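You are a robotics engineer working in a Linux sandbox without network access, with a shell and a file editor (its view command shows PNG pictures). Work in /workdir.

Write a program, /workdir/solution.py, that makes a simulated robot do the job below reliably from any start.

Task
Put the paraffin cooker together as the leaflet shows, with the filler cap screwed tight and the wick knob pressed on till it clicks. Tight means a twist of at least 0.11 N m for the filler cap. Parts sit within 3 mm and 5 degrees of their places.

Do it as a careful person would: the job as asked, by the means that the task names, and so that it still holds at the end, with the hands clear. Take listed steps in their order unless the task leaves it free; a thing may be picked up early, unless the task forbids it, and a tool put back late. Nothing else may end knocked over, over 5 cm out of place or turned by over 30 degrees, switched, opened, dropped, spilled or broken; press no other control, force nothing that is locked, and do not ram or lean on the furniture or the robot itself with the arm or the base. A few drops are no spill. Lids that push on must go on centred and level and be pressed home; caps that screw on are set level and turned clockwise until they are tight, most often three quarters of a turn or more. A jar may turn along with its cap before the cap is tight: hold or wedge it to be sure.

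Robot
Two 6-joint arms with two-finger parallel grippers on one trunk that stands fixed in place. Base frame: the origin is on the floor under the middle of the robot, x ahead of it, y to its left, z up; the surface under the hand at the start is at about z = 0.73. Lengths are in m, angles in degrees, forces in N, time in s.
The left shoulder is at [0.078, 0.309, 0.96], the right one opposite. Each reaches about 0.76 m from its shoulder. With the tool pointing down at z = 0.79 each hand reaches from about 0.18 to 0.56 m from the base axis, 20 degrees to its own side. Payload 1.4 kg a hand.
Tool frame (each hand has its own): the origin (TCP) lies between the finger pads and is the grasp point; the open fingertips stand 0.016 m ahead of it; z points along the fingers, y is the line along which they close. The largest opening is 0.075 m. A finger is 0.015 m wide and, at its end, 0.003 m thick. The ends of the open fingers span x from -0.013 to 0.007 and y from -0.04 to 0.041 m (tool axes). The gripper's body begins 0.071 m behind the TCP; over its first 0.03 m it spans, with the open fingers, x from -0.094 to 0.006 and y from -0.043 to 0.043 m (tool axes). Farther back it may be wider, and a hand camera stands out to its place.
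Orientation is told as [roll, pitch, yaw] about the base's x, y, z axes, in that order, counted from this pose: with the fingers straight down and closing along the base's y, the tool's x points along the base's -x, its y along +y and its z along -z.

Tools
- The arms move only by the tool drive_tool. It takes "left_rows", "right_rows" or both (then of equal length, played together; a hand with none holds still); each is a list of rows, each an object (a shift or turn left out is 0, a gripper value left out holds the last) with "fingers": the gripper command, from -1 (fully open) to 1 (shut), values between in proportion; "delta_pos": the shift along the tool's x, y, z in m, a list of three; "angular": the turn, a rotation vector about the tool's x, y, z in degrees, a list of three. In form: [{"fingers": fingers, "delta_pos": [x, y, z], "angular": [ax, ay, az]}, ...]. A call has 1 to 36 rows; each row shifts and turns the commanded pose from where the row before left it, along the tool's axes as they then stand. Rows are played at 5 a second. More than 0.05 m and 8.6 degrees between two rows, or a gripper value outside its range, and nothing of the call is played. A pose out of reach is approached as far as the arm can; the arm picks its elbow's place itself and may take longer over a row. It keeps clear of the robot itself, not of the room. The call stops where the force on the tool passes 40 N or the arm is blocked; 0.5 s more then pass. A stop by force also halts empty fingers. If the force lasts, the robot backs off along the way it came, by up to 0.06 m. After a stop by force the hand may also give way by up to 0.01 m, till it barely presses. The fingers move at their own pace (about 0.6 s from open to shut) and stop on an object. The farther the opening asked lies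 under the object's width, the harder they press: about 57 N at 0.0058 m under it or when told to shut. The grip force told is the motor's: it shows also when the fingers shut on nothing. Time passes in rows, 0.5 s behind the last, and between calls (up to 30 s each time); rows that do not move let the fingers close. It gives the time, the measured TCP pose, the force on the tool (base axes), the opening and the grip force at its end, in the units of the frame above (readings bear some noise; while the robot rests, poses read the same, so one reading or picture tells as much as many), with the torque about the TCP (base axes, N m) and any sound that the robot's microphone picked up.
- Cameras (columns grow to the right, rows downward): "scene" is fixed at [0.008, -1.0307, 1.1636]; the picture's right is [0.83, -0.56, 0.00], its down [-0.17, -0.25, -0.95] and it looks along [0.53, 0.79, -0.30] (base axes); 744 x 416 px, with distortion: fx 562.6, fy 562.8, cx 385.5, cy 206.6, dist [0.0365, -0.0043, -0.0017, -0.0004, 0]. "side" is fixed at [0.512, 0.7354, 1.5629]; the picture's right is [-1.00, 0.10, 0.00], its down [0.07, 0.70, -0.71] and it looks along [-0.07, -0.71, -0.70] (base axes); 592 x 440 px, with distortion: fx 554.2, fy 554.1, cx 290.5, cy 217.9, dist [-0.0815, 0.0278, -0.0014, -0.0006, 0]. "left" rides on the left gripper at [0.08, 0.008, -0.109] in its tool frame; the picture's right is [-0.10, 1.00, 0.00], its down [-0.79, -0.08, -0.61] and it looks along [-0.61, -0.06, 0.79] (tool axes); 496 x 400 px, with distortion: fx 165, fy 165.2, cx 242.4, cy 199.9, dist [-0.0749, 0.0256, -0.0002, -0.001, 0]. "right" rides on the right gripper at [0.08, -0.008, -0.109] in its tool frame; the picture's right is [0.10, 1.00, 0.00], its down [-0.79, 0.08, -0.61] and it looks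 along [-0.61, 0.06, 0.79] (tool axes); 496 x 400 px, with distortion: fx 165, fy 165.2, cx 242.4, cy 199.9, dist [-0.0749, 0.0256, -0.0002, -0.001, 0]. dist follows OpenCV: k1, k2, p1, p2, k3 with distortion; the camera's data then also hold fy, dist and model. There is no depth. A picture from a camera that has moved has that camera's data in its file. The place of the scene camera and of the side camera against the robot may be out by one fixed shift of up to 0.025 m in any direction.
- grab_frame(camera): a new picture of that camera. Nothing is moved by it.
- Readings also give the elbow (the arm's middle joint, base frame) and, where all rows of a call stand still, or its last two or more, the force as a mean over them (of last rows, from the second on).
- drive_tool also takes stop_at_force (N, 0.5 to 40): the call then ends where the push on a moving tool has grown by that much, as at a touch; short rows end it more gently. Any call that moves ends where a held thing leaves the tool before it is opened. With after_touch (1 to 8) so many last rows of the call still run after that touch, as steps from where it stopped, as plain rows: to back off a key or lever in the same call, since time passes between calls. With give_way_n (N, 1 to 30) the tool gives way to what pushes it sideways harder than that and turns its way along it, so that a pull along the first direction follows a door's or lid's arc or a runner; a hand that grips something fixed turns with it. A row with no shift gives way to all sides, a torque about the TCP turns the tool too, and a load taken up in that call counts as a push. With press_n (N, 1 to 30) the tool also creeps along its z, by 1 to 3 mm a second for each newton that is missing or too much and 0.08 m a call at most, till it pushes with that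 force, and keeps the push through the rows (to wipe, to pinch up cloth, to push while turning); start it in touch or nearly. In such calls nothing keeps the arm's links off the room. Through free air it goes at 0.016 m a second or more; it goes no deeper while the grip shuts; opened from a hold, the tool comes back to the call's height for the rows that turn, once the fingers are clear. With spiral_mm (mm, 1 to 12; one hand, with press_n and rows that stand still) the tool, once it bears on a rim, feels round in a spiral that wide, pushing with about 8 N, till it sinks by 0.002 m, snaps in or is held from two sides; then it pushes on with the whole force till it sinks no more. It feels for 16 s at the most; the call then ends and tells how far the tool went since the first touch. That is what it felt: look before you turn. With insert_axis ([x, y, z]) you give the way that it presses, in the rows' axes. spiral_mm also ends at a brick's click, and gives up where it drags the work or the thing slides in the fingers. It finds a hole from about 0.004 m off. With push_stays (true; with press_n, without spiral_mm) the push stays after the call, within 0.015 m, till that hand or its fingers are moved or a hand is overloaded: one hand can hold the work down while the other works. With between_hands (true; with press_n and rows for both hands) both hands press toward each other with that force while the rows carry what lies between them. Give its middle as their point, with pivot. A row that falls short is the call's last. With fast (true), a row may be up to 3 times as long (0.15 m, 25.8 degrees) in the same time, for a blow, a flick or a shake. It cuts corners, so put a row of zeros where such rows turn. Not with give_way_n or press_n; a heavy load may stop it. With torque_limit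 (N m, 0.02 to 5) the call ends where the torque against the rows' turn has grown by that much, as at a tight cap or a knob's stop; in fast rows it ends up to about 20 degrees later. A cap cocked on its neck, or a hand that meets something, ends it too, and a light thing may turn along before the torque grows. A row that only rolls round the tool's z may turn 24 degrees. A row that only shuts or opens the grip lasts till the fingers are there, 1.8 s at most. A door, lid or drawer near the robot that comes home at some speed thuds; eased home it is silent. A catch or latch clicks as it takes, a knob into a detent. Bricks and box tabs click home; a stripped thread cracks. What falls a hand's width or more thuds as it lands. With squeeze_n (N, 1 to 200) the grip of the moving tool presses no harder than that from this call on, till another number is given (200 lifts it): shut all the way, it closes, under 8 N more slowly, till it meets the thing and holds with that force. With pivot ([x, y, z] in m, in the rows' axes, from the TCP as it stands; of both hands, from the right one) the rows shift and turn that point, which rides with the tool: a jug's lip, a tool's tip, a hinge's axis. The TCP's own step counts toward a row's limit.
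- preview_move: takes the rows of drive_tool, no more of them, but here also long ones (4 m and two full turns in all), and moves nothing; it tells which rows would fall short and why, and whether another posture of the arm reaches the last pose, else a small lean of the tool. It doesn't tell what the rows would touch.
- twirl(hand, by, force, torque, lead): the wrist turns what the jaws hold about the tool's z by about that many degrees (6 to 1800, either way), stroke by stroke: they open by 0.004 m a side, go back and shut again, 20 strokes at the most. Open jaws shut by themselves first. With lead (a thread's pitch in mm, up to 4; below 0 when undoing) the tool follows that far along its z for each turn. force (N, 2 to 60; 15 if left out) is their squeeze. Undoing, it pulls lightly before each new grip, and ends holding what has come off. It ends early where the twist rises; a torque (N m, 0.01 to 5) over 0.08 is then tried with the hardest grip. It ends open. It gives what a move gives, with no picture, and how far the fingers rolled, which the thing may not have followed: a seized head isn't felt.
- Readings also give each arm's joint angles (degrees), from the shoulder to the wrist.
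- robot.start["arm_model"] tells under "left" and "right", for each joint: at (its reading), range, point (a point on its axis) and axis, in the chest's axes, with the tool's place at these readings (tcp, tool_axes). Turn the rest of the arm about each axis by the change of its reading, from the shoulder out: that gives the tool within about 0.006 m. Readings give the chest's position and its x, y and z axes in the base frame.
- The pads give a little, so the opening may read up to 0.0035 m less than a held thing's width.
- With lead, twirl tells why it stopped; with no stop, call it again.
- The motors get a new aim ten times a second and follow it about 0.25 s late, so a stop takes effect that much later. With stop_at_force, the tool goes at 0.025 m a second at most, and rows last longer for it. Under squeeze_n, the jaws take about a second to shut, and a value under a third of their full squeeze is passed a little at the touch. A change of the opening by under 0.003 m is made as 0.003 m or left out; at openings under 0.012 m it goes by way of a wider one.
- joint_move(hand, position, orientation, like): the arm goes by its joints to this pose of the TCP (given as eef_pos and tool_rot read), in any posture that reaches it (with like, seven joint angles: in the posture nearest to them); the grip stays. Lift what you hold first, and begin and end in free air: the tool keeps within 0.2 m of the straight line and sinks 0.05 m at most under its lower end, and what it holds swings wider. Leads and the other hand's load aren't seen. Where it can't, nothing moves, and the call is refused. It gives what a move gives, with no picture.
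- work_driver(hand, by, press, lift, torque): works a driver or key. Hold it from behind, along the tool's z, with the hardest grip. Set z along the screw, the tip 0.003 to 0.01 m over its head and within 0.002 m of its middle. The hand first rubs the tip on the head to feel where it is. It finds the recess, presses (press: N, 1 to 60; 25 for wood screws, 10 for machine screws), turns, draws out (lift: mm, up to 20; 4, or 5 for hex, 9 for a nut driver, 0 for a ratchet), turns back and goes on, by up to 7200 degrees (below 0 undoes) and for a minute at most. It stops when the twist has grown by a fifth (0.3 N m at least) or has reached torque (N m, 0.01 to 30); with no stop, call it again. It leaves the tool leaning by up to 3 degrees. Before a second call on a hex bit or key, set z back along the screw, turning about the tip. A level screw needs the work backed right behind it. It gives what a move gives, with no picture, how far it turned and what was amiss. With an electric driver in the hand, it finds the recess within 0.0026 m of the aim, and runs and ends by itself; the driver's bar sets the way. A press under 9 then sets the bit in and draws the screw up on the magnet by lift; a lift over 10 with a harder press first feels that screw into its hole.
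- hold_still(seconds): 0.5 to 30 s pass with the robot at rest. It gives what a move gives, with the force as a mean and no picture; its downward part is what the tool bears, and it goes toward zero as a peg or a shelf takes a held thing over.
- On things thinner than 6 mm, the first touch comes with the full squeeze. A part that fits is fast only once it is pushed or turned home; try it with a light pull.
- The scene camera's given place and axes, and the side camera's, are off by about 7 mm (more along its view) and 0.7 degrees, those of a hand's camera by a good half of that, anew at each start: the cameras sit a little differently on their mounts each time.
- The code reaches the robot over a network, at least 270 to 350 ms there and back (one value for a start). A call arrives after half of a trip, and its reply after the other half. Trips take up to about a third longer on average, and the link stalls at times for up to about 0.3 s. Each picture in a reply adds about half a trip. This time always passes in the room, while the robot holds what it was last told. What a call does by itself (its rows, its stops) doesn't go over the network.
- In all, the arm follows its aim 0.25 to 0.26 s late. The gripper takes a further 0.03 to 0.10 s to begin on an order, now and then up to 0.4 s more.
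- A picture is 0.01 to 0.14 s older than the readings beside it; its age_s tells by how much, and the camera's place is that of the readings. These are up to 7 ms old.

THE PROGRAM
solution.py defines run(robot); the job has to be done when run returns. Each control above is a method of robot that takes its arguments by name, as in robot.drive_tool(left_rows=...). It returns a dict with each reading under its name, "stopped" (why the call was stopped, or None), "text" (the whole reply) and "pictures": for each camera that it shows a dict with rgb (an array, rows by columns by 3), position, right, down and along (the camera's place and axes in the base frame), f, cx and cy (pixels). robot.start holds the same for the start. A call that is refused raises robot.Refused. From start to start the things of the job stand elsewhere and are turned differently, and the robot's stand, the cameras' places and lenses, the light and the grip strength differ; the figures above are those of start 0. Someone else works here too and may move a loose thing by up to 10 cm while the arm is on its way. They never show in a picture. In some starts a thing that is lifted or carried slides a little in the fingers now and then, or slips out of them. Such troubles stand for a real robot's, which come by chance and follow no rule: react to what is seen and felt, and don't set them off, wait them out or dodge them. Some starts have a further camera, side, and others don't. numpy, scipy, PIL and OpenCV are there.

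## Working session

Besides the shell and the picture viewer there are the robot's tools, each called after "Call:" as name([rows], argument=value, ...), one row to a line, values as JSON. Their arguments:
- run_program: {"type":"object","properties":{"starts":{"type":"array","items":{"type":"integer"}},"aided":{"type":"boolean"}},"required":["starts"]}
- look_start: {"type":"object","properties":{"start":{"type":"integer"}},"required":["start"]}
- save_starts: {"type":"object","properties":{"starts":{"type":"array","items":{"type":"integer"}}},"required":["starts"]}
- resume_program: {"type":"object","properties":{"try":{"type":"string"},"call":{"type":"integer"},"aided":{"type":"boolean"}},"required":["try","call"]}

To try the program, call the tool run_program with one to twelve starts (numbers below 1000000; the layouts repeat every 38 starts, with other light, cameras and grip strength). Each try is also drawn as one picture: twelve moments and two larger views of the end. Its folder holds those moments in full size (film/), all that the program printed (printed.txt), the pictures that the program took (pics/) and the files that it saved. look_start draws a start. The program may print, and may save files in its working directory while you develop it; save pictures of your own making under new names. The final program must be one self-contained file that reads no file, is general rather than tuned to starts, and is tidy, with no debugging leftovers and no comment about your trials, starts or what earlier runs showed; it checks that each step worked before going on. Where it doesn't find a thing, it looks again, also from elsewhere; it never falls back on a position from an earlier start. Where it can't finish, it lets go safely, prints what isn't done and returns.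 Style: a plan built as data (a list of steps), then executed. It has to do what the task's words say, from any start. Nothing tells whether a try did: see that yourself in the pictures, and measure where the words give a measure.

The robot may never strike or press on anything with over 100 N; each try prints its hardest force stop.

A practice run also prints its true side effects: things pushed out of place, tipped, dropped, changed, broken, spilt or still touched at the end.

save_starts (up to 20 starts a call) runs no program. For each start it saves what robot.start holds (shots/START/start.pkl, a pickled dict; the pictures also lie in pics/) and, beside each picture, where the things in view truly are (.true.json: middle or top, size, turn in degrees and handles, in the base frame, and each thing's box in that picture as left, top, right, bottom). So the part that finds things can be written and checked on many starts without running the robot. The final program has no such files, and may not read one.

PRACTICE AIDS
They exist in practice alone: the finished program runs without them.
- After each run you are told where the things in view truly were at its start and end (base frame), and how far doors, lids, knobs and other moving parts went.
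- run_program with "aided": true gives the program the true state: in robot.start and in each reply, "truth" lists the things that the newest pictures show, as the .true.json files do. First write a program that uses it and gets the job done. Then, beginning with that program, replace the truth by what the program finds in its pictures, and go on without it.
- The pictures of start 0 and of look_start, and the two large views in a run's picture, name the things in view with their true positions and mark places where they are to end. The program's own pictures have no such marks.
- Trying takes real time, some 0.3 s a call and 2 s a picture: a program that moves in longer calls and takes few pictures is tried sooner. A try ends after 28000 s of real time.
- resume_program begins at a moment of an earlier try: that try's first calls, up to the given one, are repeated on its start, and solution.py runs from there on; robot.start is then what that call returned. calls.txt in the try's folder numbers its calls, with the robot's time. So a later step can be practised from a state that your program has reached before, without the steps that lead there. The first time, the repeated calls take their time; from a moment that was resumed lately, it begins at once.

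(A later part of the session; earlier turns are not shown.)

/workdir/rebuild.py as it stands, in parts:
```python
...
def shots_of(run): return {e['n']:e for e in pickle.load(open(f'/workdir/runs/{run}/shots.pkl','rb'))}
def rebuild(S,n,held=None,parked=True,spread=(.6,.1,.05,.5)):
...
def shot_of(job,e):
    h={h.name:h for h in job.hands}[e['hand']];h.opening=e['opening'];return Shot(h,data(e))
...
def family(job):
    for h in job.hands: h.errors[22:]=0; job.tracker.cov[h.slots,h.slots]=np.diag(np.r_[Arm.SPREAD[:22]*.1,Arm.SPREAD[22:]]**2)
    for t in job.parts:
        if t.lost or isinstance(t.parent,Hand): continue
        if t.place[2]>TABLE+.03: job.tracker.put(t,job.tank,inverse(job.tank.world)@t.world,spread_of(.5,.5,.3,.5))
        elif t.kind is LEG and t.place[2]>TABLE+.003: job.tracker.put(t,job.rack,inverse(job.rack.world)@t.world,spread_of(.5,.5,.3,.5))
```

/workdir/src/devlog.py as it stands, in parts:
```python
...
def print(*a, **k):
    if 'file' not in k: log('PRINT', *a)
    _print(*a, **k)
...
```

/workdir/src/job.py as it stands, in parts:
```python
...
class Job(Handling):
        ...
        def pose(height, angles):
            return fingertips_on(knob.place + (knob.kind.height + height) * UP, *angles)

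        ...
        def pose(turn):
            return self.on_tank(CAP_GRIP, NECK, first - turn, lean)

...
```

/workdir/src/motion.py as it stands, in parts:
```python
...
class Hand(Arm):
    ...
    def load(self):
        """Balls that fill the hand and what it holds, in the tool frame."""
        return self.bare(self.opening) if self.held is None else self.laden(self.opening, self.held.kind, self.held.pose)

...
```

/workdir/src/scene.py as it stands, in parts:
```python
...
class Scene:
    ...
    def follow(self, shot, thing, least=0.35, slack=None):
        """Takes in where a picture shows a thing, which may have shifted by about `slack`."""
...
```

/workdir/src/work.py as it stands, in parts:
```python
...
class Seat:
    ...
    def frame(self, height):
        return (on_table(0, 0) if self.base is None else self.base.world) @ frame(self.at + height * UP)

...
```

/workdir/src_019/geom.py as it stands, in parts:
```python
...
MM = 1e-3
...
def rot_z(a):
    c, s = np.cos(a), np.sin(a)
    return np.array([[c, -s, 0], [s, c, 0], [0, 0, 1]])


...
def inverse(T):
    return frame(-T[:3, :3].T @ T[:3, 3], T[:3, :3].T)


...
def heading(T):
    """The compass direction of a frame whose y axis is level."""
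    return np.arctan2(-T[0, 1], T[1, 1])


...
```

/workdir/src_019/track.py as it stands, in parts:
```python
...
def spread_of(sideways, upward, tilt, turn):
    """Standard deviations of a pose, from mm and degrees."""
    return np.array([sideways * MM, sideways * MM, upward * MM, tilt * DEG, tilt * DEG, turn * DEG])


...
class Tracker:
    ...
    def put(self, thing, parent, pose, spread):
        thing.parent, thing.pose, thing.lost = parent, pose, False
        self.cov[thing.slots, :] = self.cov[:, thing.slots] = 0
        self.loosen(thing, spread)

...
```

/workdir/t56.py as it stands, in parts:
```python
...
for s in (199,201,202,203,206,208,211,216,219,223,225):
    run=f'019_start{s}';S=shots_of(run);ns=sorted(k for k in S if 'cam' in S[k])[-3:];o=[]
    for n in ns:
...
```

```bash
cd /workdir && cat rebuild.py src/xr.py; for r in runs/020_*; do echo "## $r"; awk '/== put in pot stand/{f=1} f' $r/out.txt | grep -E "take pot|let_go|offset|TRUE" | sed 's/lag.*//' | cut -c1-120; done
```

```text
"""Rebuilds a Job from a logged shot."""
import pickle,time,sys
exec(''.join(open(f'/workdir/src/{f}.py').read() for f in 'geom shape view hand parts arm track motion find scene work job'.split()))
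np.set_printoptions(precision=2,suppress=True,linewidth=200)
_d=open('/workdir/dev.py').read();exec(_d[_d.index('def virtual'):_d.index('def truth')])
class Fake:
    Refused=Exception
    def __init__(s,start): s.start=pickle.load(open(f'/workdir/shots/{start}/start.pkl','rb'))
def data(e):
    T=e['told'];return dict(rgb=cv2.imdecode(e['png'],1),f=e['focal'][0],fy=e['focal'][1],cx=e['centre'][0],cy=e['centre'][1],dist=e['dist'],position=T[:3,3],right=T[:3,0],down=T[:3,1],along=T[:3,2])
def shots_of(run): return {e['n']:e for e in pickle.load(open(f'/workdir/runs/{run}/shots.pkl','rb'))}
def rebuild(S,n,held=None,parked=True,spread=(.6,.1,.05,.5)):
    job=Job(Fake(0));e=S[n];H={h.name:h for h in job.hands};job.tracker.cov*=.01
    for x in S.values():
        if x['n']<=n:
            h=H[x['hand']];h.errors=x['errors'].copy();h.mount=inverse(x['reading'])@x['told'];h.opening=x['opening'];h.reading=h.command=h.seen_at=x['reading']
    hand=H[e['hand']];o=job.other(hand)
    if parked: o.reading=o.command=o.chain(o.rest_joints)[0]
    T={t.name:t for t in job.tracker.things}
    for name,W in e['things'].items(): job.tracker.put(T[name],None,W,spread_of(*spread))
    job.table=ConvexHull([W[:2,3] for k,W in next(x for x in S.values() if len(x['things'])>12)['things'].items() if 'leaflet' not in k and 'pack' not in k]).equations
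    if held:
        p=T[held];job.tracker.reparent(p,hand);hand.held=p;hand.way=Way(hand,p.kind.grips[0],0,0)
    return job,hand,T
def shot_of(job,e):
    h={h.name:h for h in job.hands}[e['hand']];h.opening=e['opening'];return Shot(h,data(e))
def overlay(job,shot,thing,W,N=420):
    cam=shot.camera;E=job.tracker.points_in_view(shot,thing,inverse(cam)@thing.world,cam)
    return virtual(shot.picture,cam,apply(thing.world,thing.kind.middle),W,N,[(apply(thing.world,E[:,:3]),(0,255,255))],.8)
def family(job):
    for h in job.hands: h.errors[22:]=0; job.tracker.cov[h.slots,h.slots]=np.diag(np.r_[Arm.SPREAD[:22]*.1,Arm.SPREAD[22:]]**2)
    for t in job.parts:
        if t.lost or isinstance(t.parent,Hand): continue
        if t.place[2]>TABLE+.03: job.tracker.put(t,job.tank,inverse(job.tank.world)@t.world,spread_of(.5,.5,.3,.5))
        elif t.kind is LEG and t.place[2]>TABLE+.003: job.tracker.put(t,job.rack,inverse(job.rack.world)@t.world,spread_of(.5,.5,.3,.5))
def resumed(robot, run, n, held=None):
    S = {e['n']: e for e in pickle.load(open(f'/workdir/runs/{run}/shots.pkl', 'rb')) if 'reading' in e}
    live = robot.start; robot = Counted(robot); robot.start = pickle.load(open('/workdir/shots/0/start.pkl', 'rb'))
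    job = Job(robot); H = {h.name: h for h in job.hands}; e = S[n]; CALLS[0] = n
    for h in job.hands: job.tracker.cov[h.slots, h.slots] = np.diag(np.r_[Arm.SPREAD[:22] * 0.12, Arm.SPREAD[22:]] ** 2)
    for x in S.values():
        if x['n'] <= n:
            h = H[x['hand']]; h.errors = x['errors'].copy(); h.mount = inverse(x['reading']) @ x['told']; h.seen_at = x['reading']
    r = robot._r.hold_still(seconds=0.5)
    for h in job.hands: h.note(r); h.command = h.reading
    T = {t.name: t for t in job.tracker.things}; sp = spread_of(1, .1, .05, .5)
    for name, W in e['things'].items(): job.tracker.put(T[name], None, W, sp)
    for t in job.parts:
        if t.lost or t.name == held: continue
        if t.place[2] > TABLE + 0.03: job.tracker.put(t, job.tank, inverse(job.tank.world) @ t.world, sp / 2)
        elif t.kind is LEG and t.place[2] > TABLE + 0.003: job.tracker.put(t, job.rack, inverse(job.rack.world) @ t.world, sp / 2)
    job.table = ConvexHull([W[:2, 3] for k, W in next(x for x in S.values() if len(x['things']) > 12)['things'].items() if 'leaflet' not in k and 'pack' not in k]).equations
    if held:
        hand = H[e['hand']]; p = T[held]; job.tracker.reparent(p, hand); hand.held = p; hand.way = Way(hand, p.kind.grips[0], 0, 0)
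    return job, T
def experiment(f):
    def run(robot):
        try: f(robot)
        except Exception: log(traceback.format_exc()); _print(traceback.format_exc()[-600:])
        log('END', stamp()); dump()
    return run
def joints_told(h): return np.array(h.robot.last[h.name + '_joint angles'])
## runs/020_start107
[539]  take pot stand right lean 35 yaw 0 cost 2.7
[563]  let_go [ -0.7   0.4 178.2] tilt [0. 0.] yaw -0 
[569]    offset [-0.3  0.3 12.8]
[569]  TRUE pot stand [0. 0.] 178 tilt 0 yaw 90.0 tank[2,0,0]/0
## runs/020_start202
[562]  take pot stand right lean 28 yaw 0 cost 2.5
[586]  let_go [  0.4  -0.1 178.1] tilt [0.1 0.2] yaw -0 
[592]    offset [-0.2 -0.5 12.5]
[592]  TRUE pot stand [0. 0.] 178 tilt 0 yaw 0.0 tank[-2,0,0]/-0
## runs/020_start203
[545]  take pot stand right lean 28 yaw 0 cost 2.8
[569]  let_go [  1.2  -0.  177.4] tilt [-0.  -0.1] yaw 0 
[575]    offset [ 1.1 -0.1 12.7]
[575]  TRUE pot stand [0. 0.] 178 tilt 0 yaw 0.0 tank[0,-2,0]/-0
## runs/020_start206
[563]  take pot stand right lean 35 yaw 0 cost 2.9
[587]  let_go [  1.7   0.9 180. ] tilt [-0.6 -0.2] yaw -0 
[593]    offset [ 1.8  0.2 12.3]
[593]  TRUE pot stand [-0.  1.] 178 tilt 0 yaw 0.0 tank[0,-1,0]/1
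## runs/020_start209
[530]  take pot stand right lean 28 yaw 0 cost 2.8
[554]  let_go [  0.6  -0.2 178.2] tilt [-0.   0.1] yaw -0 
[560]    offset [ 2.8  0.9 12.9]
[560]  take pot stand right lean 42 yaw 0 cost 3.4
[584]  let_go [  0.5   0.7 180. ] tilt [-0.1  0. ] yaw 0 
[590]    offset [ 2.8  1.5 11.8]
[590]  take pot stand right lean 42 yaw 0 cost 3.5
[614]  let_go [  1.4  -0.1 178.9] tilt [0.1 0. ] yaw -0 
[620]    offset [ 3.1  0.7 11.5]
[620]  take pot stand right lean 48 yaw 0 cost 3.5
[644]  let_go [  0.9  -0.8 179.3] tilt [-0.1 -0.1] yaw -0 
[650]    offset [ 3.6  0.7 11.7]
[650]  take pot stand right lean 48 yaw 0 cost 3.5
[674]  let_go [  0.3  -0.9 178.9] tilt [ 0.1 -0.1] yaw -0 
[680]    offset [ 2.1  0.1 11.8]
[680]  TRUE pot stand [ 1. -0.] 178 tilt 0 yaw 0.0 tank[-1,-1,-1]/-0
## runs/020_start211
[554]  take pot stand right lean 35 yaw 0 cost 2.9
[579]  let_go [  2.    1.8 178.6] tilt [-0.2 -0.1] yaw -0 
[585]    offset [ 3.2  1.1 12.5]
[585]  take pot stand right lean 48 yaw 0 cost 3.6
[609]  let_go [  0.8  -0.2 178.9] tilt [-0.  0.] yaw 0 
[615]    offset [ 1.7  0.3 12.2]
[615]  TRUE pot stand [0. 0.] 178 tilt 0 yaw 0.0 tank[1,1,0]/0
## runs/020_start216
[560]  take pot stand right lean 28 yaw 0 cost 2.8
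[584]  let_go [ -0.4  -0.3 179. ] tilt [0.2 0.1] yaw -0 
[590]    offset [ 1.7  0.3 13.1]
[590]  TRUE pot stand [-0. -1.] 178 tilt 0 yaw 0.0 tank[-1,0,0]/-0
## runs/020_start52
[641]  take pot stand right lean 28 yaw 0 cost 2.8
[666]  let_go [  1.    0.9 179. ] tilt [-0.1  0. ] yaw -0 
[672]    offset [ 1.7  0.1 12.8]
[672]  TRUE pot stand [ 1. -0.] 178 tilt 0 yaw 0.0 tank[0,0,0]/0
## runs/020_start60
[601]  take pot stand right lean 35 yaw 0 cost 3.0
[626]  let_go [  0.3  -0.4 178.5] tilt [0.1 0.2] yaw -0 
[632]    offset [ 1.8  1.8 12.6]
[632]  take pot stand right lean 42 yaw 0 cost 3.9
[656]  let_go [  0.1   1.  178.4] tilt [0.1 0.1] yaw 0 
[662]    offset [ 2.2  2.1 12.7]
[662]  take pot stand right lean 42 yaw 0 cost 3.8
[686]  let_go [  0.2   0.5 178.7] tilt [ 0.1 -0.1] yaw 0 
[692]    offset [ 1.4  0.8 12.1]
[692]  TRUE pot stand [0. 1.] 178 tilt 0 yaw 0.0 tank[1,1,0]/0
## runs/020_start83
[518]  take pot stand right lean 28 yaw 0 cost 2.9
[543]  let_go [ -0.4   0.3 179.3] tilt [-0.   0.2] yaw -0 
[549]    offset [ 2.4  1.  12.8]
[549]  take pot stand right lean 42 yaw 0 cost 3.7
[573]  let_go [  1.1   0.1 178.6] tilt [-0.  0.] yaw 0 
[579]    offset [ 1.5  1.4 12.3]
[579]  TRUE pot stand [1. 1.] 178 tilt 0 yaw 0.0 tank[2,1,0]/0
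```

```bash
cd /workdir && cat src/track.py
```

```text
# --------------------------------------------------------------------------- tracking

def adjoint(T):
    R, (x, y, z) = T[:3, :3], T[:3, 3]
    return np.block([[R, np.array([[0, -z, y], [z, 0, -x], [-y, x, 0]]) @ R], [np.zeros((3, 3)), R]])


def twist(T):
    return np.r_[T[:3, 3], vector_of(T[:3, :3])]


def spread_of(sideways, upward, tilt, turn):
    """Standard deviations of a pose, from mm and degrees."""
    return np.array([sideways * MM, sideways * MM, upward * MM, tilt * DEG, tilt * DEG, turn * DEG])


class Thing:
    """A rigid thing; its pose is told in its parent: an arm's tool, another thing, or the base."""

    def __init__(self, name, kind):
        self.name, self.kind = name, kind
        self.parent = self.pose = self.slots = None
        self.lost, self.fell = True, False

    def lose(self, fell=False):
        """From now on the pose only tells where the thing was last."""
        self.parent, self.pose, self.lost = None, self.world, True
        self.fell |= fell

    @property
    def world(self):
        if self.parent is None:
            return self.pose
        return (self.parent.tool if isinstance(self.parent, Arm) else self.parent.world) @ self.pose

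    @property
    def place(self):
        return self.world[:3, 3]

    @property
    def lies(self):
        return tilt_of(self.world) > 30 * DEG

    @property
    def tilts(self):
        """The tilts that it may have; only a fall turns it right over."""
        return [tilt for tilt in self.kind.falls.tilts if self.fell or tilt < 170 * DEG]

    def doubt(self, spread, about):
        """The covariance in the thing's frame for a spread in level axes through one of its points."""
        A = adjoint(frame(about, self.world[:3, :3].T))
        return A @ np.diag(spread ** 2) @ A.T


class Shot:
    """A hand camera's picture with the readings that go with it."""

    def __init__(self, arm, data):
        self.arm, self.picture = arm, Picture(data)
        if arm.mount is None:
            arm.mount = inverse(arm.reading) @ self.picture.told
        self.reading = arm.reading = self.picture.told @ inverse(arm.mount)
        self.blocks = hand_blocks(arm.opening)

    @property
    def camera(self):
        return self.arm.actual(self.reading) @ self.arm.eye

    def blocked(self, X, grow=0.003):
        """Which points (camera frame) are out of the picture or behind the gripper."""
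        out = ~self.picture.inside(self.picture.project(X), 5) | (X[:, 2] < 0.42 * np.linalg.norm(X, axis=1))
        eye = self.arm.eye
        points = apply(eye, X)
        near = np.flatnonzero(~out & (points[:, 0] - eye[0, 3] < -0.45 * (points[:, 2] - eye[2, 3])))
        for block in self.blocks if len(near) else ():
            out[near] |= block.first_hit(points[near], eye[:3, 3] - points[near], grow) < 1
        return out


class Fit:
    """How a shape's edges sit in one picture: a correction to its pose, and how well they agree."""

    def __init__(self, shift, information=None, pull=None, quality=0.0, count=0):
        self.shift, self.information, self.pull = shift, information, pull
        self.quality, self.count = quality, count


def edge_offsets(picture, uv, normal, tint, width):
    """How far along its normal each edge point finds its edge, and how surely."""
    reach = max(2, round(2.5 * width))
    offsets = np.arange(-reach, reach + 0.01, 0.5)
    strength = picture.contrast(uv, normal, tint, offsets)
    a, b, c = strength[:, :-2], strength[:, 1:-1], strength[:, 2:]
    peak = np.where((b > a) & (b >= c) & (b > 5), b, 0)
    place = offsets[1:-1] + np.clip(0.25 * (a - c) / np.minimum(a - 2 * b + c, -1e-6), -0.3, 0.3)
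    weight = peak / (peak + 15) * np.exp(-place ** 2 / (2 * width ** 2)) * peak / (peak.max(1, keepdims=True) + 1e-6)
    total = weight.sum(1)
    return (weight * place).sum(1) / (total + 1e-9), total / (total + 0.25)


def fit_edges(picture, pose, points_for, prior, middle):
    """Moves a pose (camera frame) onto the picture's edges, as far as its covariance allows."""
    def in_picture(E, T):
        X = apply(T, E[:, :3])
        uv, normal = picture.across(X, E[:, 3:6] @ T[:3, :3].T, E[:, 6:9] @ T[:3, :3].T)
        return X, uv, normal

    def motion(P, T):
        ways = np.concatenate([np.tile(np.eye(3), (len(P), 1, 1)), np.cross(np.eye(3)[None], P[:, None])], 1)
        X = apply(T, P)
        return (picture.project(X[:, None] + 1e-5 * ways @ T[:3, :3].T) - picture.project(X)[:, None]) / 1e-5

    shift = np.zeros(6)
    E = points_for(pose)
    if len(E) < 10:
        return Fit(shift, count=len(E))
    G = motion(np.array([middle]), pose)[0].T
    wander = G @ prior @ G.T
    sigma = np.sqrt(np.linalg.eigvalsh(wander)[1])
    left = prior
    if sigma > 0.9:
        steps = np.arange(-1, 1.01, 1 / np.clip(np.ceil(3.5 * sigma), 4, 24)) * min(3.5 * sigma, 36)
        moves = np.stack(np.meshgrid(steps, steps), -1).reshape(-1, 2)
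        some = E[::len(E) // 120 + 1]
        _, uv, normal = in_picture(some, pose)
        at = uv + moves[:, None]
        strength = edge_strength(picture.sample(at - 1.3 * normal) - picture.sample(at + 1.3 * normal),
                                 some[None, :, 9].astype(int))
        cost = (moves @ np.linalg.inv(wander + np.eye(2)) * moves).sum(1)
        gain = prior @ G.T @ np.linalg.inv(wander + 0.05 * np.eye(2))
        shift = gain @ moves[np.argmax((strength / (np.abs(strength) + 25)).mean(1) - 0.006 * cost)]
        left = prior - gain @ G @ prior
    ways = motion(E[:, :3], pose)
    width = np.clip(np.sqrt(np.einsum('nik,ij,njk->n', ways, left, ways).mean()), 1.3, 4.0)
    stiffness = np.linalg.inv(prior)
    widths = np.r_[np.geomspace(width, 0.8, int(4 + 2 * width)), 0.8, 0.8]
    for i, width in enumerate(widths):
        T = pose @ nudge(shift)
        if i % 4 == 0:
            E = points_for(T)
            if len(E) < 10:
                return Fit(shift, count=len(E))
        _, uv, normal = in_picture(E, T)
        offset, weight = edge_offsets(picture, uv, normal, E[:, 9].astype(int), width)
        # Blur swells or shrinks an outline as a whole, so that is fitted along with the pose.
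        J = np.c_[(motion(E[:, :3], T) * normal[:, None]).sum(-1), np.ones(len(E))]
        H, g = J.T @ (J * weight[:, None]), J.T @ (weight * offset)
        swell = H[6, 6] + 1 / 0.3 ** 2
        information = H[:6, :6] - np.outer(H[:6, 6], H[:6, 6]) / swell
        pull = g[:6] - H[:6, 6] * g[6] / swell + information @ shift
        shift = np.linalg.solve(information + stiffness, pull)
    return Fit(shift, information, pull, weight.mean(), len(E))


class Tracker:
    """A Kalman filter over the arms' errors and the poses of the things."""

    def __init__(self, arms, things):
        self.arms, self.things = arms, things
        used = 0
        for item in [*arms, *things]:
            size = 28 if isinstance(item, Arm) else 6
            item.slots = slice(used, used + size)
            used += size
        self.cov = np.zeros((used, used))
        for arm in arms:
            self.cov[arm.slots, arm.slots] = np.diag(Arm.SPREAD ** 2)
            # Straight ahead of the shoulder the errors of the joints and of the base cancel in position.
            for row in self.sensitivity(arm, frame(arm.base + (0.35, 0, -0.06), DOWN))[:3]:
                self.constrain(row, 0, 0.002)

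    def state(self):
        return (self.cov.copy(), [arm.errors.copy() for arm in self.arms],
                [(thing.parent, thing.pose, thing.lost) for thing in self.things])

    def restore(self, state):
        self.cov = state[0].copy()
        for arm, errors in zip(self.arms, state[1]):
            arm.errors = errors.copy()
        for thing, known in zip(self.things, state[2]):
            thing.parent, thing.pose, thing.lost = known

    def put(self, thing, parent, pose, spread):
        thing.parent, thing.pose, thing.lost = parent, pose, False
        self.cov[thing.slots, :] = self.cov[:, thing.slots] = 0
        self.loosen(thing, spread)

    def loosen(self, thing, spread, about=(0, 0, 0)):
        self.cov[thing.slots, thing.slots] += thing.doubt(spread, about)

    def loosen_along(self, thing, shift):
        self.cov[thing.slots, thing.slots][:3, :3] += np.outer(shift, shift)

    def turn(self, thing, by):
        """Turns a thing's frame about its axis, keeping what is known about where it stands."""
        thing.pose, A = turned(thing.pose, by), np.eye(len(self.cov))
        A[thing.slots, thing.slots] = adjoint(frame(R=rot_z(-by)))
        self.cov = A @ self.cov @ A.T

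    def known(self):
        return [thing for thing in self.things if not thing.lost]

    def arrive(self, arm, reading):
        """Forgets the arm's leftover error, the more the farther it has moved."""
        if arm.seen_at is not None:
            moved = twist(inverse(arm.seen_at) @ reading)
            keep = np.exp(-np.linalg.norm(moved[:3]) / 0.12 - np.linalg.norm(moved[3:]) / 0.4) * 0.97
            rest = slice(arm.slots.stop - 6, arm.slots.stop)
            arm.errors[Arm.REST] *= keep
            self.cov[rest, :] *= keep
            self.cov[:, rest] *= keep
            self.cov[rest, rest] += np.diag(Arm.SPREAD[Arm.REST] ** 2) * (1 - keep ** 2)
        arm.seen_at = reading

    def sensitivity(self, item, reading=None):
        """How the state moves a tool or a thing, in its own frame."""
        J = np.zeros((6, len(self.cov)))
        if isinstance(item, Arm):
            reading = item.reading if reading is None else reading
            back = inverse(item.actual(reading))
            for k in range(16):
                errors = item.errors.copy()
                errors[k] += 1e-5
                J[:, item.slots.start + k] = twist(back @ item.actual(reading, errors)) / 1e-5
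            J[:, item.slots.stop - 6:item.slots.stop] = np.eye(6)
            return J
        if item.parent is not None:
            J += adjoint(inverse(item.pose)) @ self.sensitivity(item.parent)
        J[:, item.slots] += np.eye(6)
        return J

    def correct(self, J, information, pull):
        """Takes in a measurement of J @ state, given by its information and information * value."""
        PJ = self.cov @ J.T
        gain = PJ @ np.linalg.inv(np.eye(len(J)) + information @ J @ PJ)
        step = gain @ pull
        self.cov = self.cov - gain @ information @ PJ.T
        self.cov = (self.cov + self.cov.T) / 2
        for arm in self.arms:
            arm.errors = arm.errors + step[arm.slots]
        for thing in self.known():
            thing.pose = thing.pose @ nudge(step[thing.slots])

    def reparent(self, thing, parent):
        """Leaves a thing where it is but lets it go with another parent from now on."""
        world, J = thing.world, self.sensitivity(thing)
        thing.parent, thing.pose = parent, np.eye(4)
        thing.pose = inverse(thing.world) @ world
        if parent is not None:
            J -= adjoint(inverse(thing.pose)) @ self.sensitivity(parent)
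        A = np.eye(len(self.cov))
        A[thing.slots] = J
        self.cov = A @ self.cov @ A.T

    def covered(self, camera, X, but):
        """Which points (camera frame) lie behind other things."""
        out = np.zeros(len(X), bool)
        for other in self.known():
            if other is not but:
                T = inverse(other.world) @ camera
                points, eye = apply(T, X), T[:3, 3]
                run = eye - points
                t = np.clip(((other.kind.middle - points) * run).sum(1) / (run * run).sum(1), 0, 1)
                near = np.linalg.norm(points + t[:, None] * run - other.kind.middle, axis=1) < other.kind.size
                if near.any():
                    out[near] |= hidden(other.kind.solids, points[near] + 0.003 * run[near], eye)
        return out

    def points_in_view(self, shot, thing, pose, camera):
        eye = inverse(pose)[:3, 3]
        E = edge_points(thing.kind.solids, eye, 2.5 * np.linalg.norm(eye - thing.kind.middle) / shot.picture.focal[0])
        E = E[~shot.blocked(apply(pose, E[:, :3]), 0.001 if thing.parent is shot.arm else 0.003)]
        return E[~self.covered(camera, apply(pose, E[:, :3] + 0.4 * MM * E[:, 6:9]), thing)]

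    def measure(self, shot, thing, slack=None):
        """Fits a thing to a picture without changing the state."""
        arm, camera = shot.arm, shot.camera
        pose = inverse(camera) @ thing.world
        seen = adjoint(inverse(arm.eye)) @ self.sensitivity(arm, shot.reading)
        seen[:, arm.slots.start + 16:arm.slots.start + 22] += np.eye(6)
        J = self.sensitivity(thing) - adjoint(inverse(pose)) @ seen
        floor = thing.doubt(spread_of(0.12, 0.2, 0.15, 0.15), thing.kind.middle)
        prior = J @ self.cov @ J.T + floor + (0 if slack is None else thing.doubt(slack, thing.kind.middle))
        fit = fit_edges(shot.picture, pose, lambda T: self.points_in_view(shot, thing, T, camera),
                        prior, thing.kind.middle)
        fit.J, fit.floor = J, floor
        fit.surprise = np.sqrt(fit.shift @ np.linalg.solve(prior, fit.shift))
        return fit

    def accept(self, fit):
        blunt = np.linalg.inv(np.eye(6) + fit.information @ fit.floor)
        self.correct(fit.J, blunt @ fit.information, blunt @ fit.pull)

    def constrain(self, row, change, spread):
        """Takes in that `row` @ state has to change by this much."""
        self.correct(row[None], np.array([[spread ** -2]]), np.array([change / spread ** 2]))

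    def seat_camera(self, shot):
        """Learns how the camera sits on the hand from the outline of the open fingers."""
        arm, E = shot.arm, finger_edges()
        J = np.zeros((6, len(self.cov)))
        J[:, arm.slots.start + 16:arm.slots.start + 22] = -adjoint(arm.eye)
        floor = np.diag(spread_of(0.5, 0.7, 0.3, 0.3) ** 2)
        fit = fit_edges(shot.picture, inverse(arm.eye), lambda T: E, J @ self.cov @ J.T + floor, np.zeros(3))
        fit.J, fit.floor = J, floor
        if fit.quality > 0.5:
            self.accept(fit)
        return fit.quality > 0.5
```

```bash
cd /workdir && export OMP_NUM_THREADS=1 && cat > t57.py <<'E'
"""pot stand: measured offsets against the truth, per edge group"""
exec(open('rebuild.py').read())
import re,glob
for path in sorted(glob.glob('runs/020_*')):
    run=path[5:];S=shots_of(run)
    for l in open(path+'/out.txt'):
        m=re.match(r'\[(\d+)\]\s+offset \[(.*)\]',l)
        if not m: continue
        n=int(m[1])
        if 'cam' not in S[n]: continue
        tr={t['name']:np.array(t['centre']) for t in S[n]['truth']}
        e=S[n];cam=e['cam'][:3,3]-e['things']['pot stand'][:3,3]
        print(run,n,m[2],'TRUE top',((tr['pot stand']-tr['cooker top'])*1000)[:2].round(1),'tank',((tr['pot stand']-tr['cooker tank'])*1000)[:2].round(1),'cam',(cam*1000).round(0),'top-tank',((e['things']['cooker top']-e['things']['tank'])[:3,3]*1000).round(1))
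E
python3 t57.py; python3 show.py 4 020_start209:stand:240:560,590,650,680 020_start211:stand:240:585,615 020_start107:stand:240:569 020_start60:stand:240:662
```

```text
020_start107 569 -0.3  0.3 12.8 TRUE top [-1.  0.] tank [0. 0.] cam [-85.   3. 108.] top-tank [  0.3  -0.1 164.2]
020_start202 592 -0.2 -0.5 12.5 TRUE top [0. 0.] tank [0. 0.] cam [-88.   8. 132.] top-tank [  0.5   0.9 164.3]
020_start203 575  1.1 -0.1 12.7 TRUE top [0. 0.] tank [0. 0.] cam [-172.  -22.  126.] top-tank [ -0.1   0.2 164.1]
020_start206 593  1.8  0.2 12.3 TRUE top [0. 1.] tank [0. 1.] cam [-170.   19.  107.] top-tank [ -0.2   0.4 164.6]
020_start209 560  2.8  0.9 12.9 TRUE top [2. 1.] tank [2. 1.] cam [-173.  -19.  123.] top-tank [ -0.4  -0.1 164.1]
020_start209 590  2.8  1.5 11.8 TRUE top [1. 1.] tank [1. 1.] cam [-183.  -17.   97.] top-tank [ -0.5   0.  164.7]
020_start209 620  3.1  0.7 11.5 TRUE top [2. 1.] tank [2. 1.] cam [-182.  -19.   96.] top-tank [ -0.5   0.4 165.1]
020_start209 650  3.6  0.7 11.7 TRUE top [2. 1.] tank [2. 1.] cam [-181.  -17.   83.] top-tank [ -0.4   0.4 165.2]
020_start209 680  2.1  0.1 11.8 TRUE top [1. 0.] tank [1. 0.] cam [-185.  -17.   80.] top-tank [ -0.6   0.3 165.3]
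020_start211 585  3.2  1.1 12.5 TRUE top [1. 1.] tank [2. 1.] cam [-169.  -12.  103.] top-tank [ -0.4   0.3 164.4]
020_start211 615  1.7  0.3 12.2 TRUE top [0. 0.] tank [0. 0.] cam [-173.  -13.   76.] top-tank [ -0.4   0.1 164.8]
020_start216 590  1.7  0.3 13.1 TRUE top [0. 0.] tank [ 0. -1.] cam [-174.  -18.  122.] top-tank [  0.1  -0.1 164.1]
020_start52 672  1.7  0.1 12.8 TRUE top [1. 0.] tank [1. 0.] cam [-172.  -28.  119.] top-tank [ -0.1   0.3 164.4]
020_start60 632  1.8  1.8 12.6 TRUE top [0. 2.] tank [0. 2.] cam [-177.  -26.  103.] top-tank [ -0.5  -0.2 164.5]
020_start60 662  2.2  2.1 12.7 TRUE top [1. 2.] tank [1. 2.] cam [-181.  -26.   94.] top-tank [ -0.7  -0.5 164.7]
020_start60 692  1.4  0.8 12.1 TRUE top [0. 1.] tank [0. 1.] cam [-181.  -24.   94.] top-tank [ -0.7  -0.5 165.1]
020_start83 549  2.4  1.  12.8 TRUE top [1. 1.] tank [1. 0.] cam [-166.  -23.  120.] top-tank [ -0.6  -0.2 164.2]
020_start83 579  1.5  1.4 12.3 TRUE top [1. 2.] tank [1. 1.] cam [-176.  -24.   91.] top-tank [ -0.8  -0.5 164.7]
```

View /workdir/v/a.png

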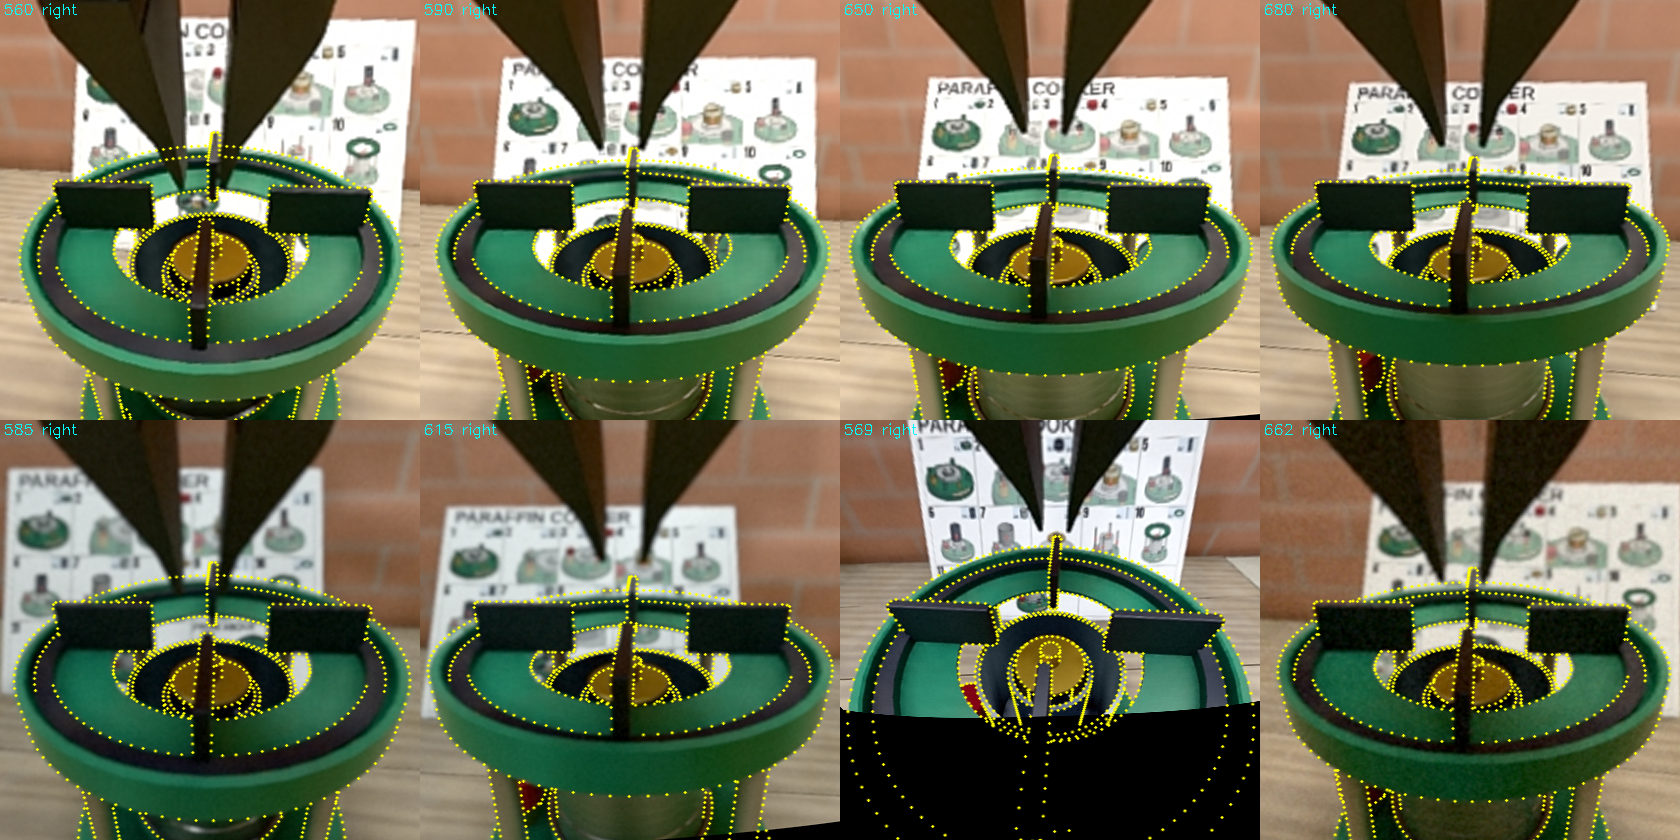

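```bash
cd /workdir && export OMP_NUM_THREADS=1 && cat > t58.py <<'E'
"""pot stand: variants of the offset measure"""
exec(open('rebuild.py').read())
import re,glob
cases=[]
for path in sorted(glob.glob('runs/020_*')):
    run=path[5:];S=shots_of(run)
    for l in open(path+'/out.txt'):
        m=re.match(r'\[(\d+)\]\s+offset \[(.*)\]',l)
        if m and 'cam' in S[int(m[1])]: cases.append((run,{k:v for k,v in S.items() if k<=int(m[1]) and (k<60 or k>int(m[1])-90)},int(m[1])))
for s in (199,201,202,203,206,208,211,216,219,223,225):
    run=f'019_start{s}';S=shots_of(run);n=max(k for k in S if 'cam' in S[k]);cases.append((run,{k:v for k,v in S.items() if (k<60 or k>n-90)},n))
for z,sz,order in ((15,0,'ts'),(15,1.5,'ts'),(15,0,'tsts'),(14,0,'ts'),(13,0,'ts')):
    D=[];Z=[]
    for run,S,n in cases:
        job,hand,T=rebuild(S,n);family(job);p,top=T['pot stand'],T['cooker top'];shot=shot_of(job,S[n])
        job.tracker.put(top,job.tank,frame((0,0,.163),top.pose[:3,:3]),spread_of(1.5,1.5,.3,0))
        job.tracker.put(p,top,frame((0,0,z*MM),rot_z(heading(inverse(top.world)@p.world))),spread_of(2.5,sz,0,1))
        f=[job.follow(shot,{'t':top,'s':p}[c],.25) for c in order]
        tr={t['name']:np.array(t['centre']) for t in S[n]['truth']}
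        d=(p.place-top.place)*1000;D.append(d[:2]-((tr['pot stand']-tr['cooker top'])*1000)[:2]);Z.append(d[2])
    D=np.array(D);print(z,sz,order,'mean',D.mean(0),'sd',D.std(0),'z',np.mean(Z).round(1),np.std(Z).round(1));print('   ',D[:,0].round(1))
E
python3 t58.py
```

```text
15 0 ts mean [ 0.05 -0.27] sd [1.12 0.56] z 15.0 0.0
    [ 0.9 -1.   0.   0.5 -0.1  0.5 -0.2 -2.1 -1.1  1.3  0.5  0.7 -0.5  0.5 -0.   0.3  0.5 -0.6 -0.  -3.   3.   0.9  0.3  0.   0.5  0.2 -0.  -2.   1.1]
15 1.5 ts mean [ 1.61 -0.09] sd [0.97 0.37] z 12.3 0.3
    [ 0.9 -0.   1.6  2.3  1.4  3.1  1.6  2.6  2.2  3.   2.3  2.1  1.   2.5  1.6  2.2  2.   1.3  1.5 -0.2  1.5  2.5  1.7 -0.5  2.2  1.4  0.7 -0.6  2.6]
15 0 tsts mean [-0.02 -0.24] sd [0.95 0.42] z 15.0 0.0
    [ 0.9 -1.  -0.   0.5 -0.1  0.6 -0.2 -2.1 -1.1  1.3  0.5  0.7 -0.5  0.5 -0.1  0.3  0.5 -0.6  0.  -3.   0.4  0.9  0.3  0.   0.6  0.2  0.2 -1.6  1.1]
14 0 ts mean [ 0.71 -0.18] sd [0.71 0.36] z 14.0 0.0
    [ 0.7 -0.6  0.6  1.2  0.6  1.3  0.6  0.9  0.7  2.   1.1  1.3  0.1  1.2  0.6  1.   1.1  0.1  0.7 -0.4  1.1  1.5  1.  -0.9  1.2  0.7  0.3 -0.9  1.7]
13 0 ts mean [ 1.02 -0.11] sd [1.65 0.35] z 13.0 0.0
    [ 0.8 -6.7  1.2  1.8  1.1  2.   1.2  1.8  1.4  2.5  1.7  2.   0.7  2.   1.3  1.8  1.6  0.7  1.2 -0.2  1.3  2.1  1.5 -0.7  1.8  1.3  0.6 -0.7  2.4]
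```

```bash
cd /workdir && cat fitshape.py | head -70; cat src/shape.py; python3 - <<'E'
import pickle
S=pickle.load(open('/workdir/runs/020_start209/shots.pkl','rb'))
for t in S[-1]['truth']:
    if t['name'] in('cooker top','pot stand'): print(t)
E
```

```text
import sys
exec(open('show.py').read().split("if __name__")[0])
def samples(runs,name,far=.27,onground=True,maxn=24):
    out=[]
    for run in runs:
        for e in load(run).values():
            W=e['things'].get(name)
            if W is None or (onground and abs(W[2,3]-TABLE)>.002): continue
            T=inverse(e['cam'])@W;c=apply(T,KN[name].middle);p=picture(e)
            if np.linalg.norm(c)<far and p.inside(p.project(c),40) and c[2]>0: out.append((e,p,T,hand_blocks(e['opening']),run))
    return out[::len(out)//maxn+1]
def score(S,solids,name,spread=(1.5,1,.3,1.5),show=None):
    q=[]
    for e,p,T,blocks,run in S:
        def pf(T):
            eye=inverse(T)[:3,3];E=edge_points(solids,eye,3*np.linalg.norm(eye)/165);X=apply(T,E[:,:3])
            ok=p.inside(p.project(X),5)&(X[:,2]>.42*np.linalg.norm(X,axis=1));P=apply(e['eye'],X)
            for b in blocks: ok&=~(b.first_hit(P,e['eye'][:3,3]-P,.002)<1)
            return E[ok]
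        f=fit_edges(p,T,pf,np.diag(spread_of(*spread)**2),KN[name].middle);T2=T@nudge(f.shift);E=pf(T2)
        uv,nm=p.across(apply(T2,E[:,:3]),E[:,3:6]@T2[:3,:3].T,E[:,6:9]@T2[:3,:3].T);off,w=edge_offsets(p,uv,nm,E[:,9].astype(int),.8)
        q.append((w*np.exp(-off**2/.5)).mean())
        if show is not None: show.append(virtual(p,e['cam'],apply(e['cam']@T2,KN[name].middle),KN[name].radius*2.3,420,[(apply(e['cam']@T2,E[:,:3]),(0,255,255))],.7))
    return np.mean(q)
def descend(S,make,P,name,steps=(2,1,.5)):
    best=score(S,make(**P),name);print('start',best,flush=True)
    for st in steps:
        for k in P:
            for sg in (1,-1):
                while True:
                    Q={**P,k:P[k]+sg*st*(.5 if k=='t' else 1)}
                    try: v=score(S,make(**Q),name)
                    except Exception: break
                    if v<=best: break
                    best,P=v,Q
        print(st,round(best,3),P,flush=True)
    return P
if __name__=='__main__':
    S=samples(['010_start36','010_start2','010_start7','010_start6','010_start8'],'pot stand',.24,maxn=10);print(len(S))
    def make(r0,r1,z0,z1,t,ri,ro,h): return [Lathe([(ri,0),(ro,0),(ro,h),(ri,h),(ri,0)],'ssss.',DARK),*(box((r0,-t,z0),(r1,t,z1),k*np.pi/2,DARK) for k in range(4))]
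    P=descend(S,make,dict(r0=33,r1=88,z0=4,z1=30,t=2,ri=84.5,ro=92.5,h=7),'pot stand')
    ims=[];score(S[:8],make(**P),'pot stand',show=ims);grid(ims,4)
# --------------------------------------------------------------------------- shapes

# Colour directions along which a material stands out from what lies behind it.
ANY, GREEN, RED, DARK, LIGHT, BRASS = range(6)
TINTS = np.array([[0, 0, 0], [-1.0, 0.9, 0.1], [0.7, -1.0, 0.0], [-0.58, -0.58, -0.58],
                  [0.58, 0.58, 0.58], [0.6, 0.3, -1.0]])


class Lathe:
    """A solid of revolution about an upright axis through `at`.

    The profile (r, z in mm) runs from the bottom outward, up and back in. `marks` has a letter
    for each corner: 's' is an edge where it is on the outline, 'c' is one wherever it is seen,
    '.' is none. A capital makes the outline of the face that follows an edge too, as does '|'.
    """

    def __init__(self, profile, marks, tint=ANY, at=(0, 0)):
        self.rz = np.array(profile, float) * MM
        self.marks, self.tint = marks, tint
        self.at = np.array([at[0], at[1], 0.0]) * MM
        step = np.diff(self.rz, axis=0)
        self.normals = unit(np.c_[step[:, 1], -step[:, 0]])

    def edges(self, eye, spacing):
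        """Points, tangents, outward directions and tints of the edges for an eye."""
        e, out = eye - self.at, []
        far, bearing = np.hypot(e[0], e[1]), np.arctan2(e[1], e[0])
        last = len(self.normals) - 1
        for i, ((r, z), mark) in enumerate(zip(self.rz, self.marks)):
            n0, n1 = self.normals[i - 1], self.normals[min(i, last)]
            if mark in 'sScC':
                count = int(np.clip(2 * np.pi * r / spacing, 14, 110))
                a = (np.arange(count) + 0.5) * 2 * np.pi / count
                radial = np.c_[np.cos(a), np.sin(a), 0 * a]
                dr, dz = radial @ e - r, e[2] - z
                outline = (n0[0] * dr + n0[1] * dz > 0) != (n1[0] * dr + n1[1] * dz > 0)
                keep = outline | (mark in 'cC')
                n = unit(n0 + n1)
                out.append(np.c_[self.at + radial * r + UP * z, -np.sin(a), np.cos(a), 0 * a,
                                 radial * n[0] + UP * n[1], outline * self.tint][keep])
            if mark in 'SC|' and i <= last and abs(n1[0]) > 0.2:
                cosine = (r - n1[1] * (e[2] - z) / n1[0]) / max(far, 1e-9)
                if abs(cosine) < 0.98:
                    r1, z1 = self.rz[i + 1]
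                    count = int(np.clip(np.hypot(r1 - r, z1 - z) / spacing, 2, 30))
                    t = ((np.arange(count) + 0.5) / count)[:, None]
                    for a in (bearing + np.arccos(cosine), bearing - np.arccos(cosine)):
                        radial = np.array([np.cos(a), np.sin(a), 0])
                        start, run = self.at + radial * r + UP * z, radial * (r1 - r) + UP * (z1 - z)
                        rest = np.r_[unit(run), radial * n1[0] + UP * n1[1], self.tint]
                        out.append(np.c_[start + t * run, np.tile(rest, (count, 1))])
        return out

    def first_hit(self, start, run):
        """For each ray start + t * run, the least t > 0 at which it meets the solid."""
        p = start - self.at
        (r0, z0), (dr, dz) = self.rz[:-1].T, np.diff(self.rz, axis=0).T
        dz = np.where(np.abs(dz) < 2e-5, 2e-5, dz)
        k0, k1 = dz * r0 + dr * (p[:, 2:] - z0), dr * run[:, 2:]
        a = dz ** 2 * (run[:, :2] ** 2).sum(1)[:, None] - k1 ** 2
        b = dz ** 2 * (p[:, :2] * run[:, :2]).sum(1)[:, None] - k0 * k1
        c = dz ** 2 * (p[:, :2] ** 2).sum(1)[:, None] - k0 ** 2
        best = np.full(len(p), np.inf)
        with np.errstate(invalid='ignore', divide='ignore'):
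            root = np.sqrt(b * b - a * c)
            for t in ((-b - root) / a, (-b + root) / a):
                s = (p[:, 2:] + t * run[:, 2:] - z0) / dz
                best = np.minimum(best, np.where((t > 0) & (s >= 0) & (s <= 1), t, np.inf).min(1))
        return best


class Block:
    """A convex solid, given by its corners in mm; `lines` are pairs of corners that show as edges."""

    def __init__(self, corners, lines=(), tint=ANY):
        self.corners = np.array(corners, float) * MM
        self.planes = np.unique(ConvexHull(self.corners).equations.round(7), axis=0)
        self.lines, self.tint = lines, tint

    def edges(self, eye, spacing):
        out = []
        for i, j in self.lines:
            a, b = self.corners[i], self.corners[j]
            faces = self.planes[np.abs(self.planes @ np.r_[(a + b) / 2, 1]) < 1e-5]
            facing = faces @ np.r_[eye, 1] > 0
            if facing.any() and not facing.all():
                count = int(np.clip(np.linalg.norm(b - a) / spacing, 2, 30))
                t = ((np.arange(count) + 0.5) / count)[:, None]
                rest = np.r_[unit(b - a), unit(faces[:, :3].sum(0)), self.tint]
                out.append(np.c_[a + t * (b - a), np.tile(rest, (count, 1))])
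        return out

    def first_hit(self, start, run, grow=0.0):
        height = start @ self.planes[:, :3].T + self.planes[:, 3] - grow
        slope = run @ self.planes[:, :3].T
        t = -height / np.where(np.abs(slope) < 1e-12, 1e-12, slope)
        enter = np.maximum(np.where(slope < 0, t, -np.inf).max(1), 0)
        leave = np.where(slope >= 0, t, np.inf).min(1)
        return np.where(enter < leave, enter, np.inf)


def box(low, high, turn=0.0, tint=ANY, shows=True):
    corners = np.array([(x, y, z) for x in (low[0], high[0]) for y in (low[1], high[1])
                        for z in (low[2], high[2])], float)
    lines = [(i, i | bit) for i in range(8) for bit in (1, 2, 4) if not i & bit]
    return Block(corners @ rot_z(turn).T, lines if shows else (), tint)


{'name': 'cooker top', 'centre': [0.485, -0.147, 0.907], 'size': [0.198, 0.198, 0.028], 'yaw': -87.0, 'tilt': 0, 'foot_top_z': [0.893, 0.921]}
{'name': 'pot stand', 'centre': [0.486, -0.147, 0.923], 'size': [0.185, 0.185, 0.03], 'yaw': -87.0, 'tilt': 0, 'foot_top_z': [0.908, 0.938]}
```

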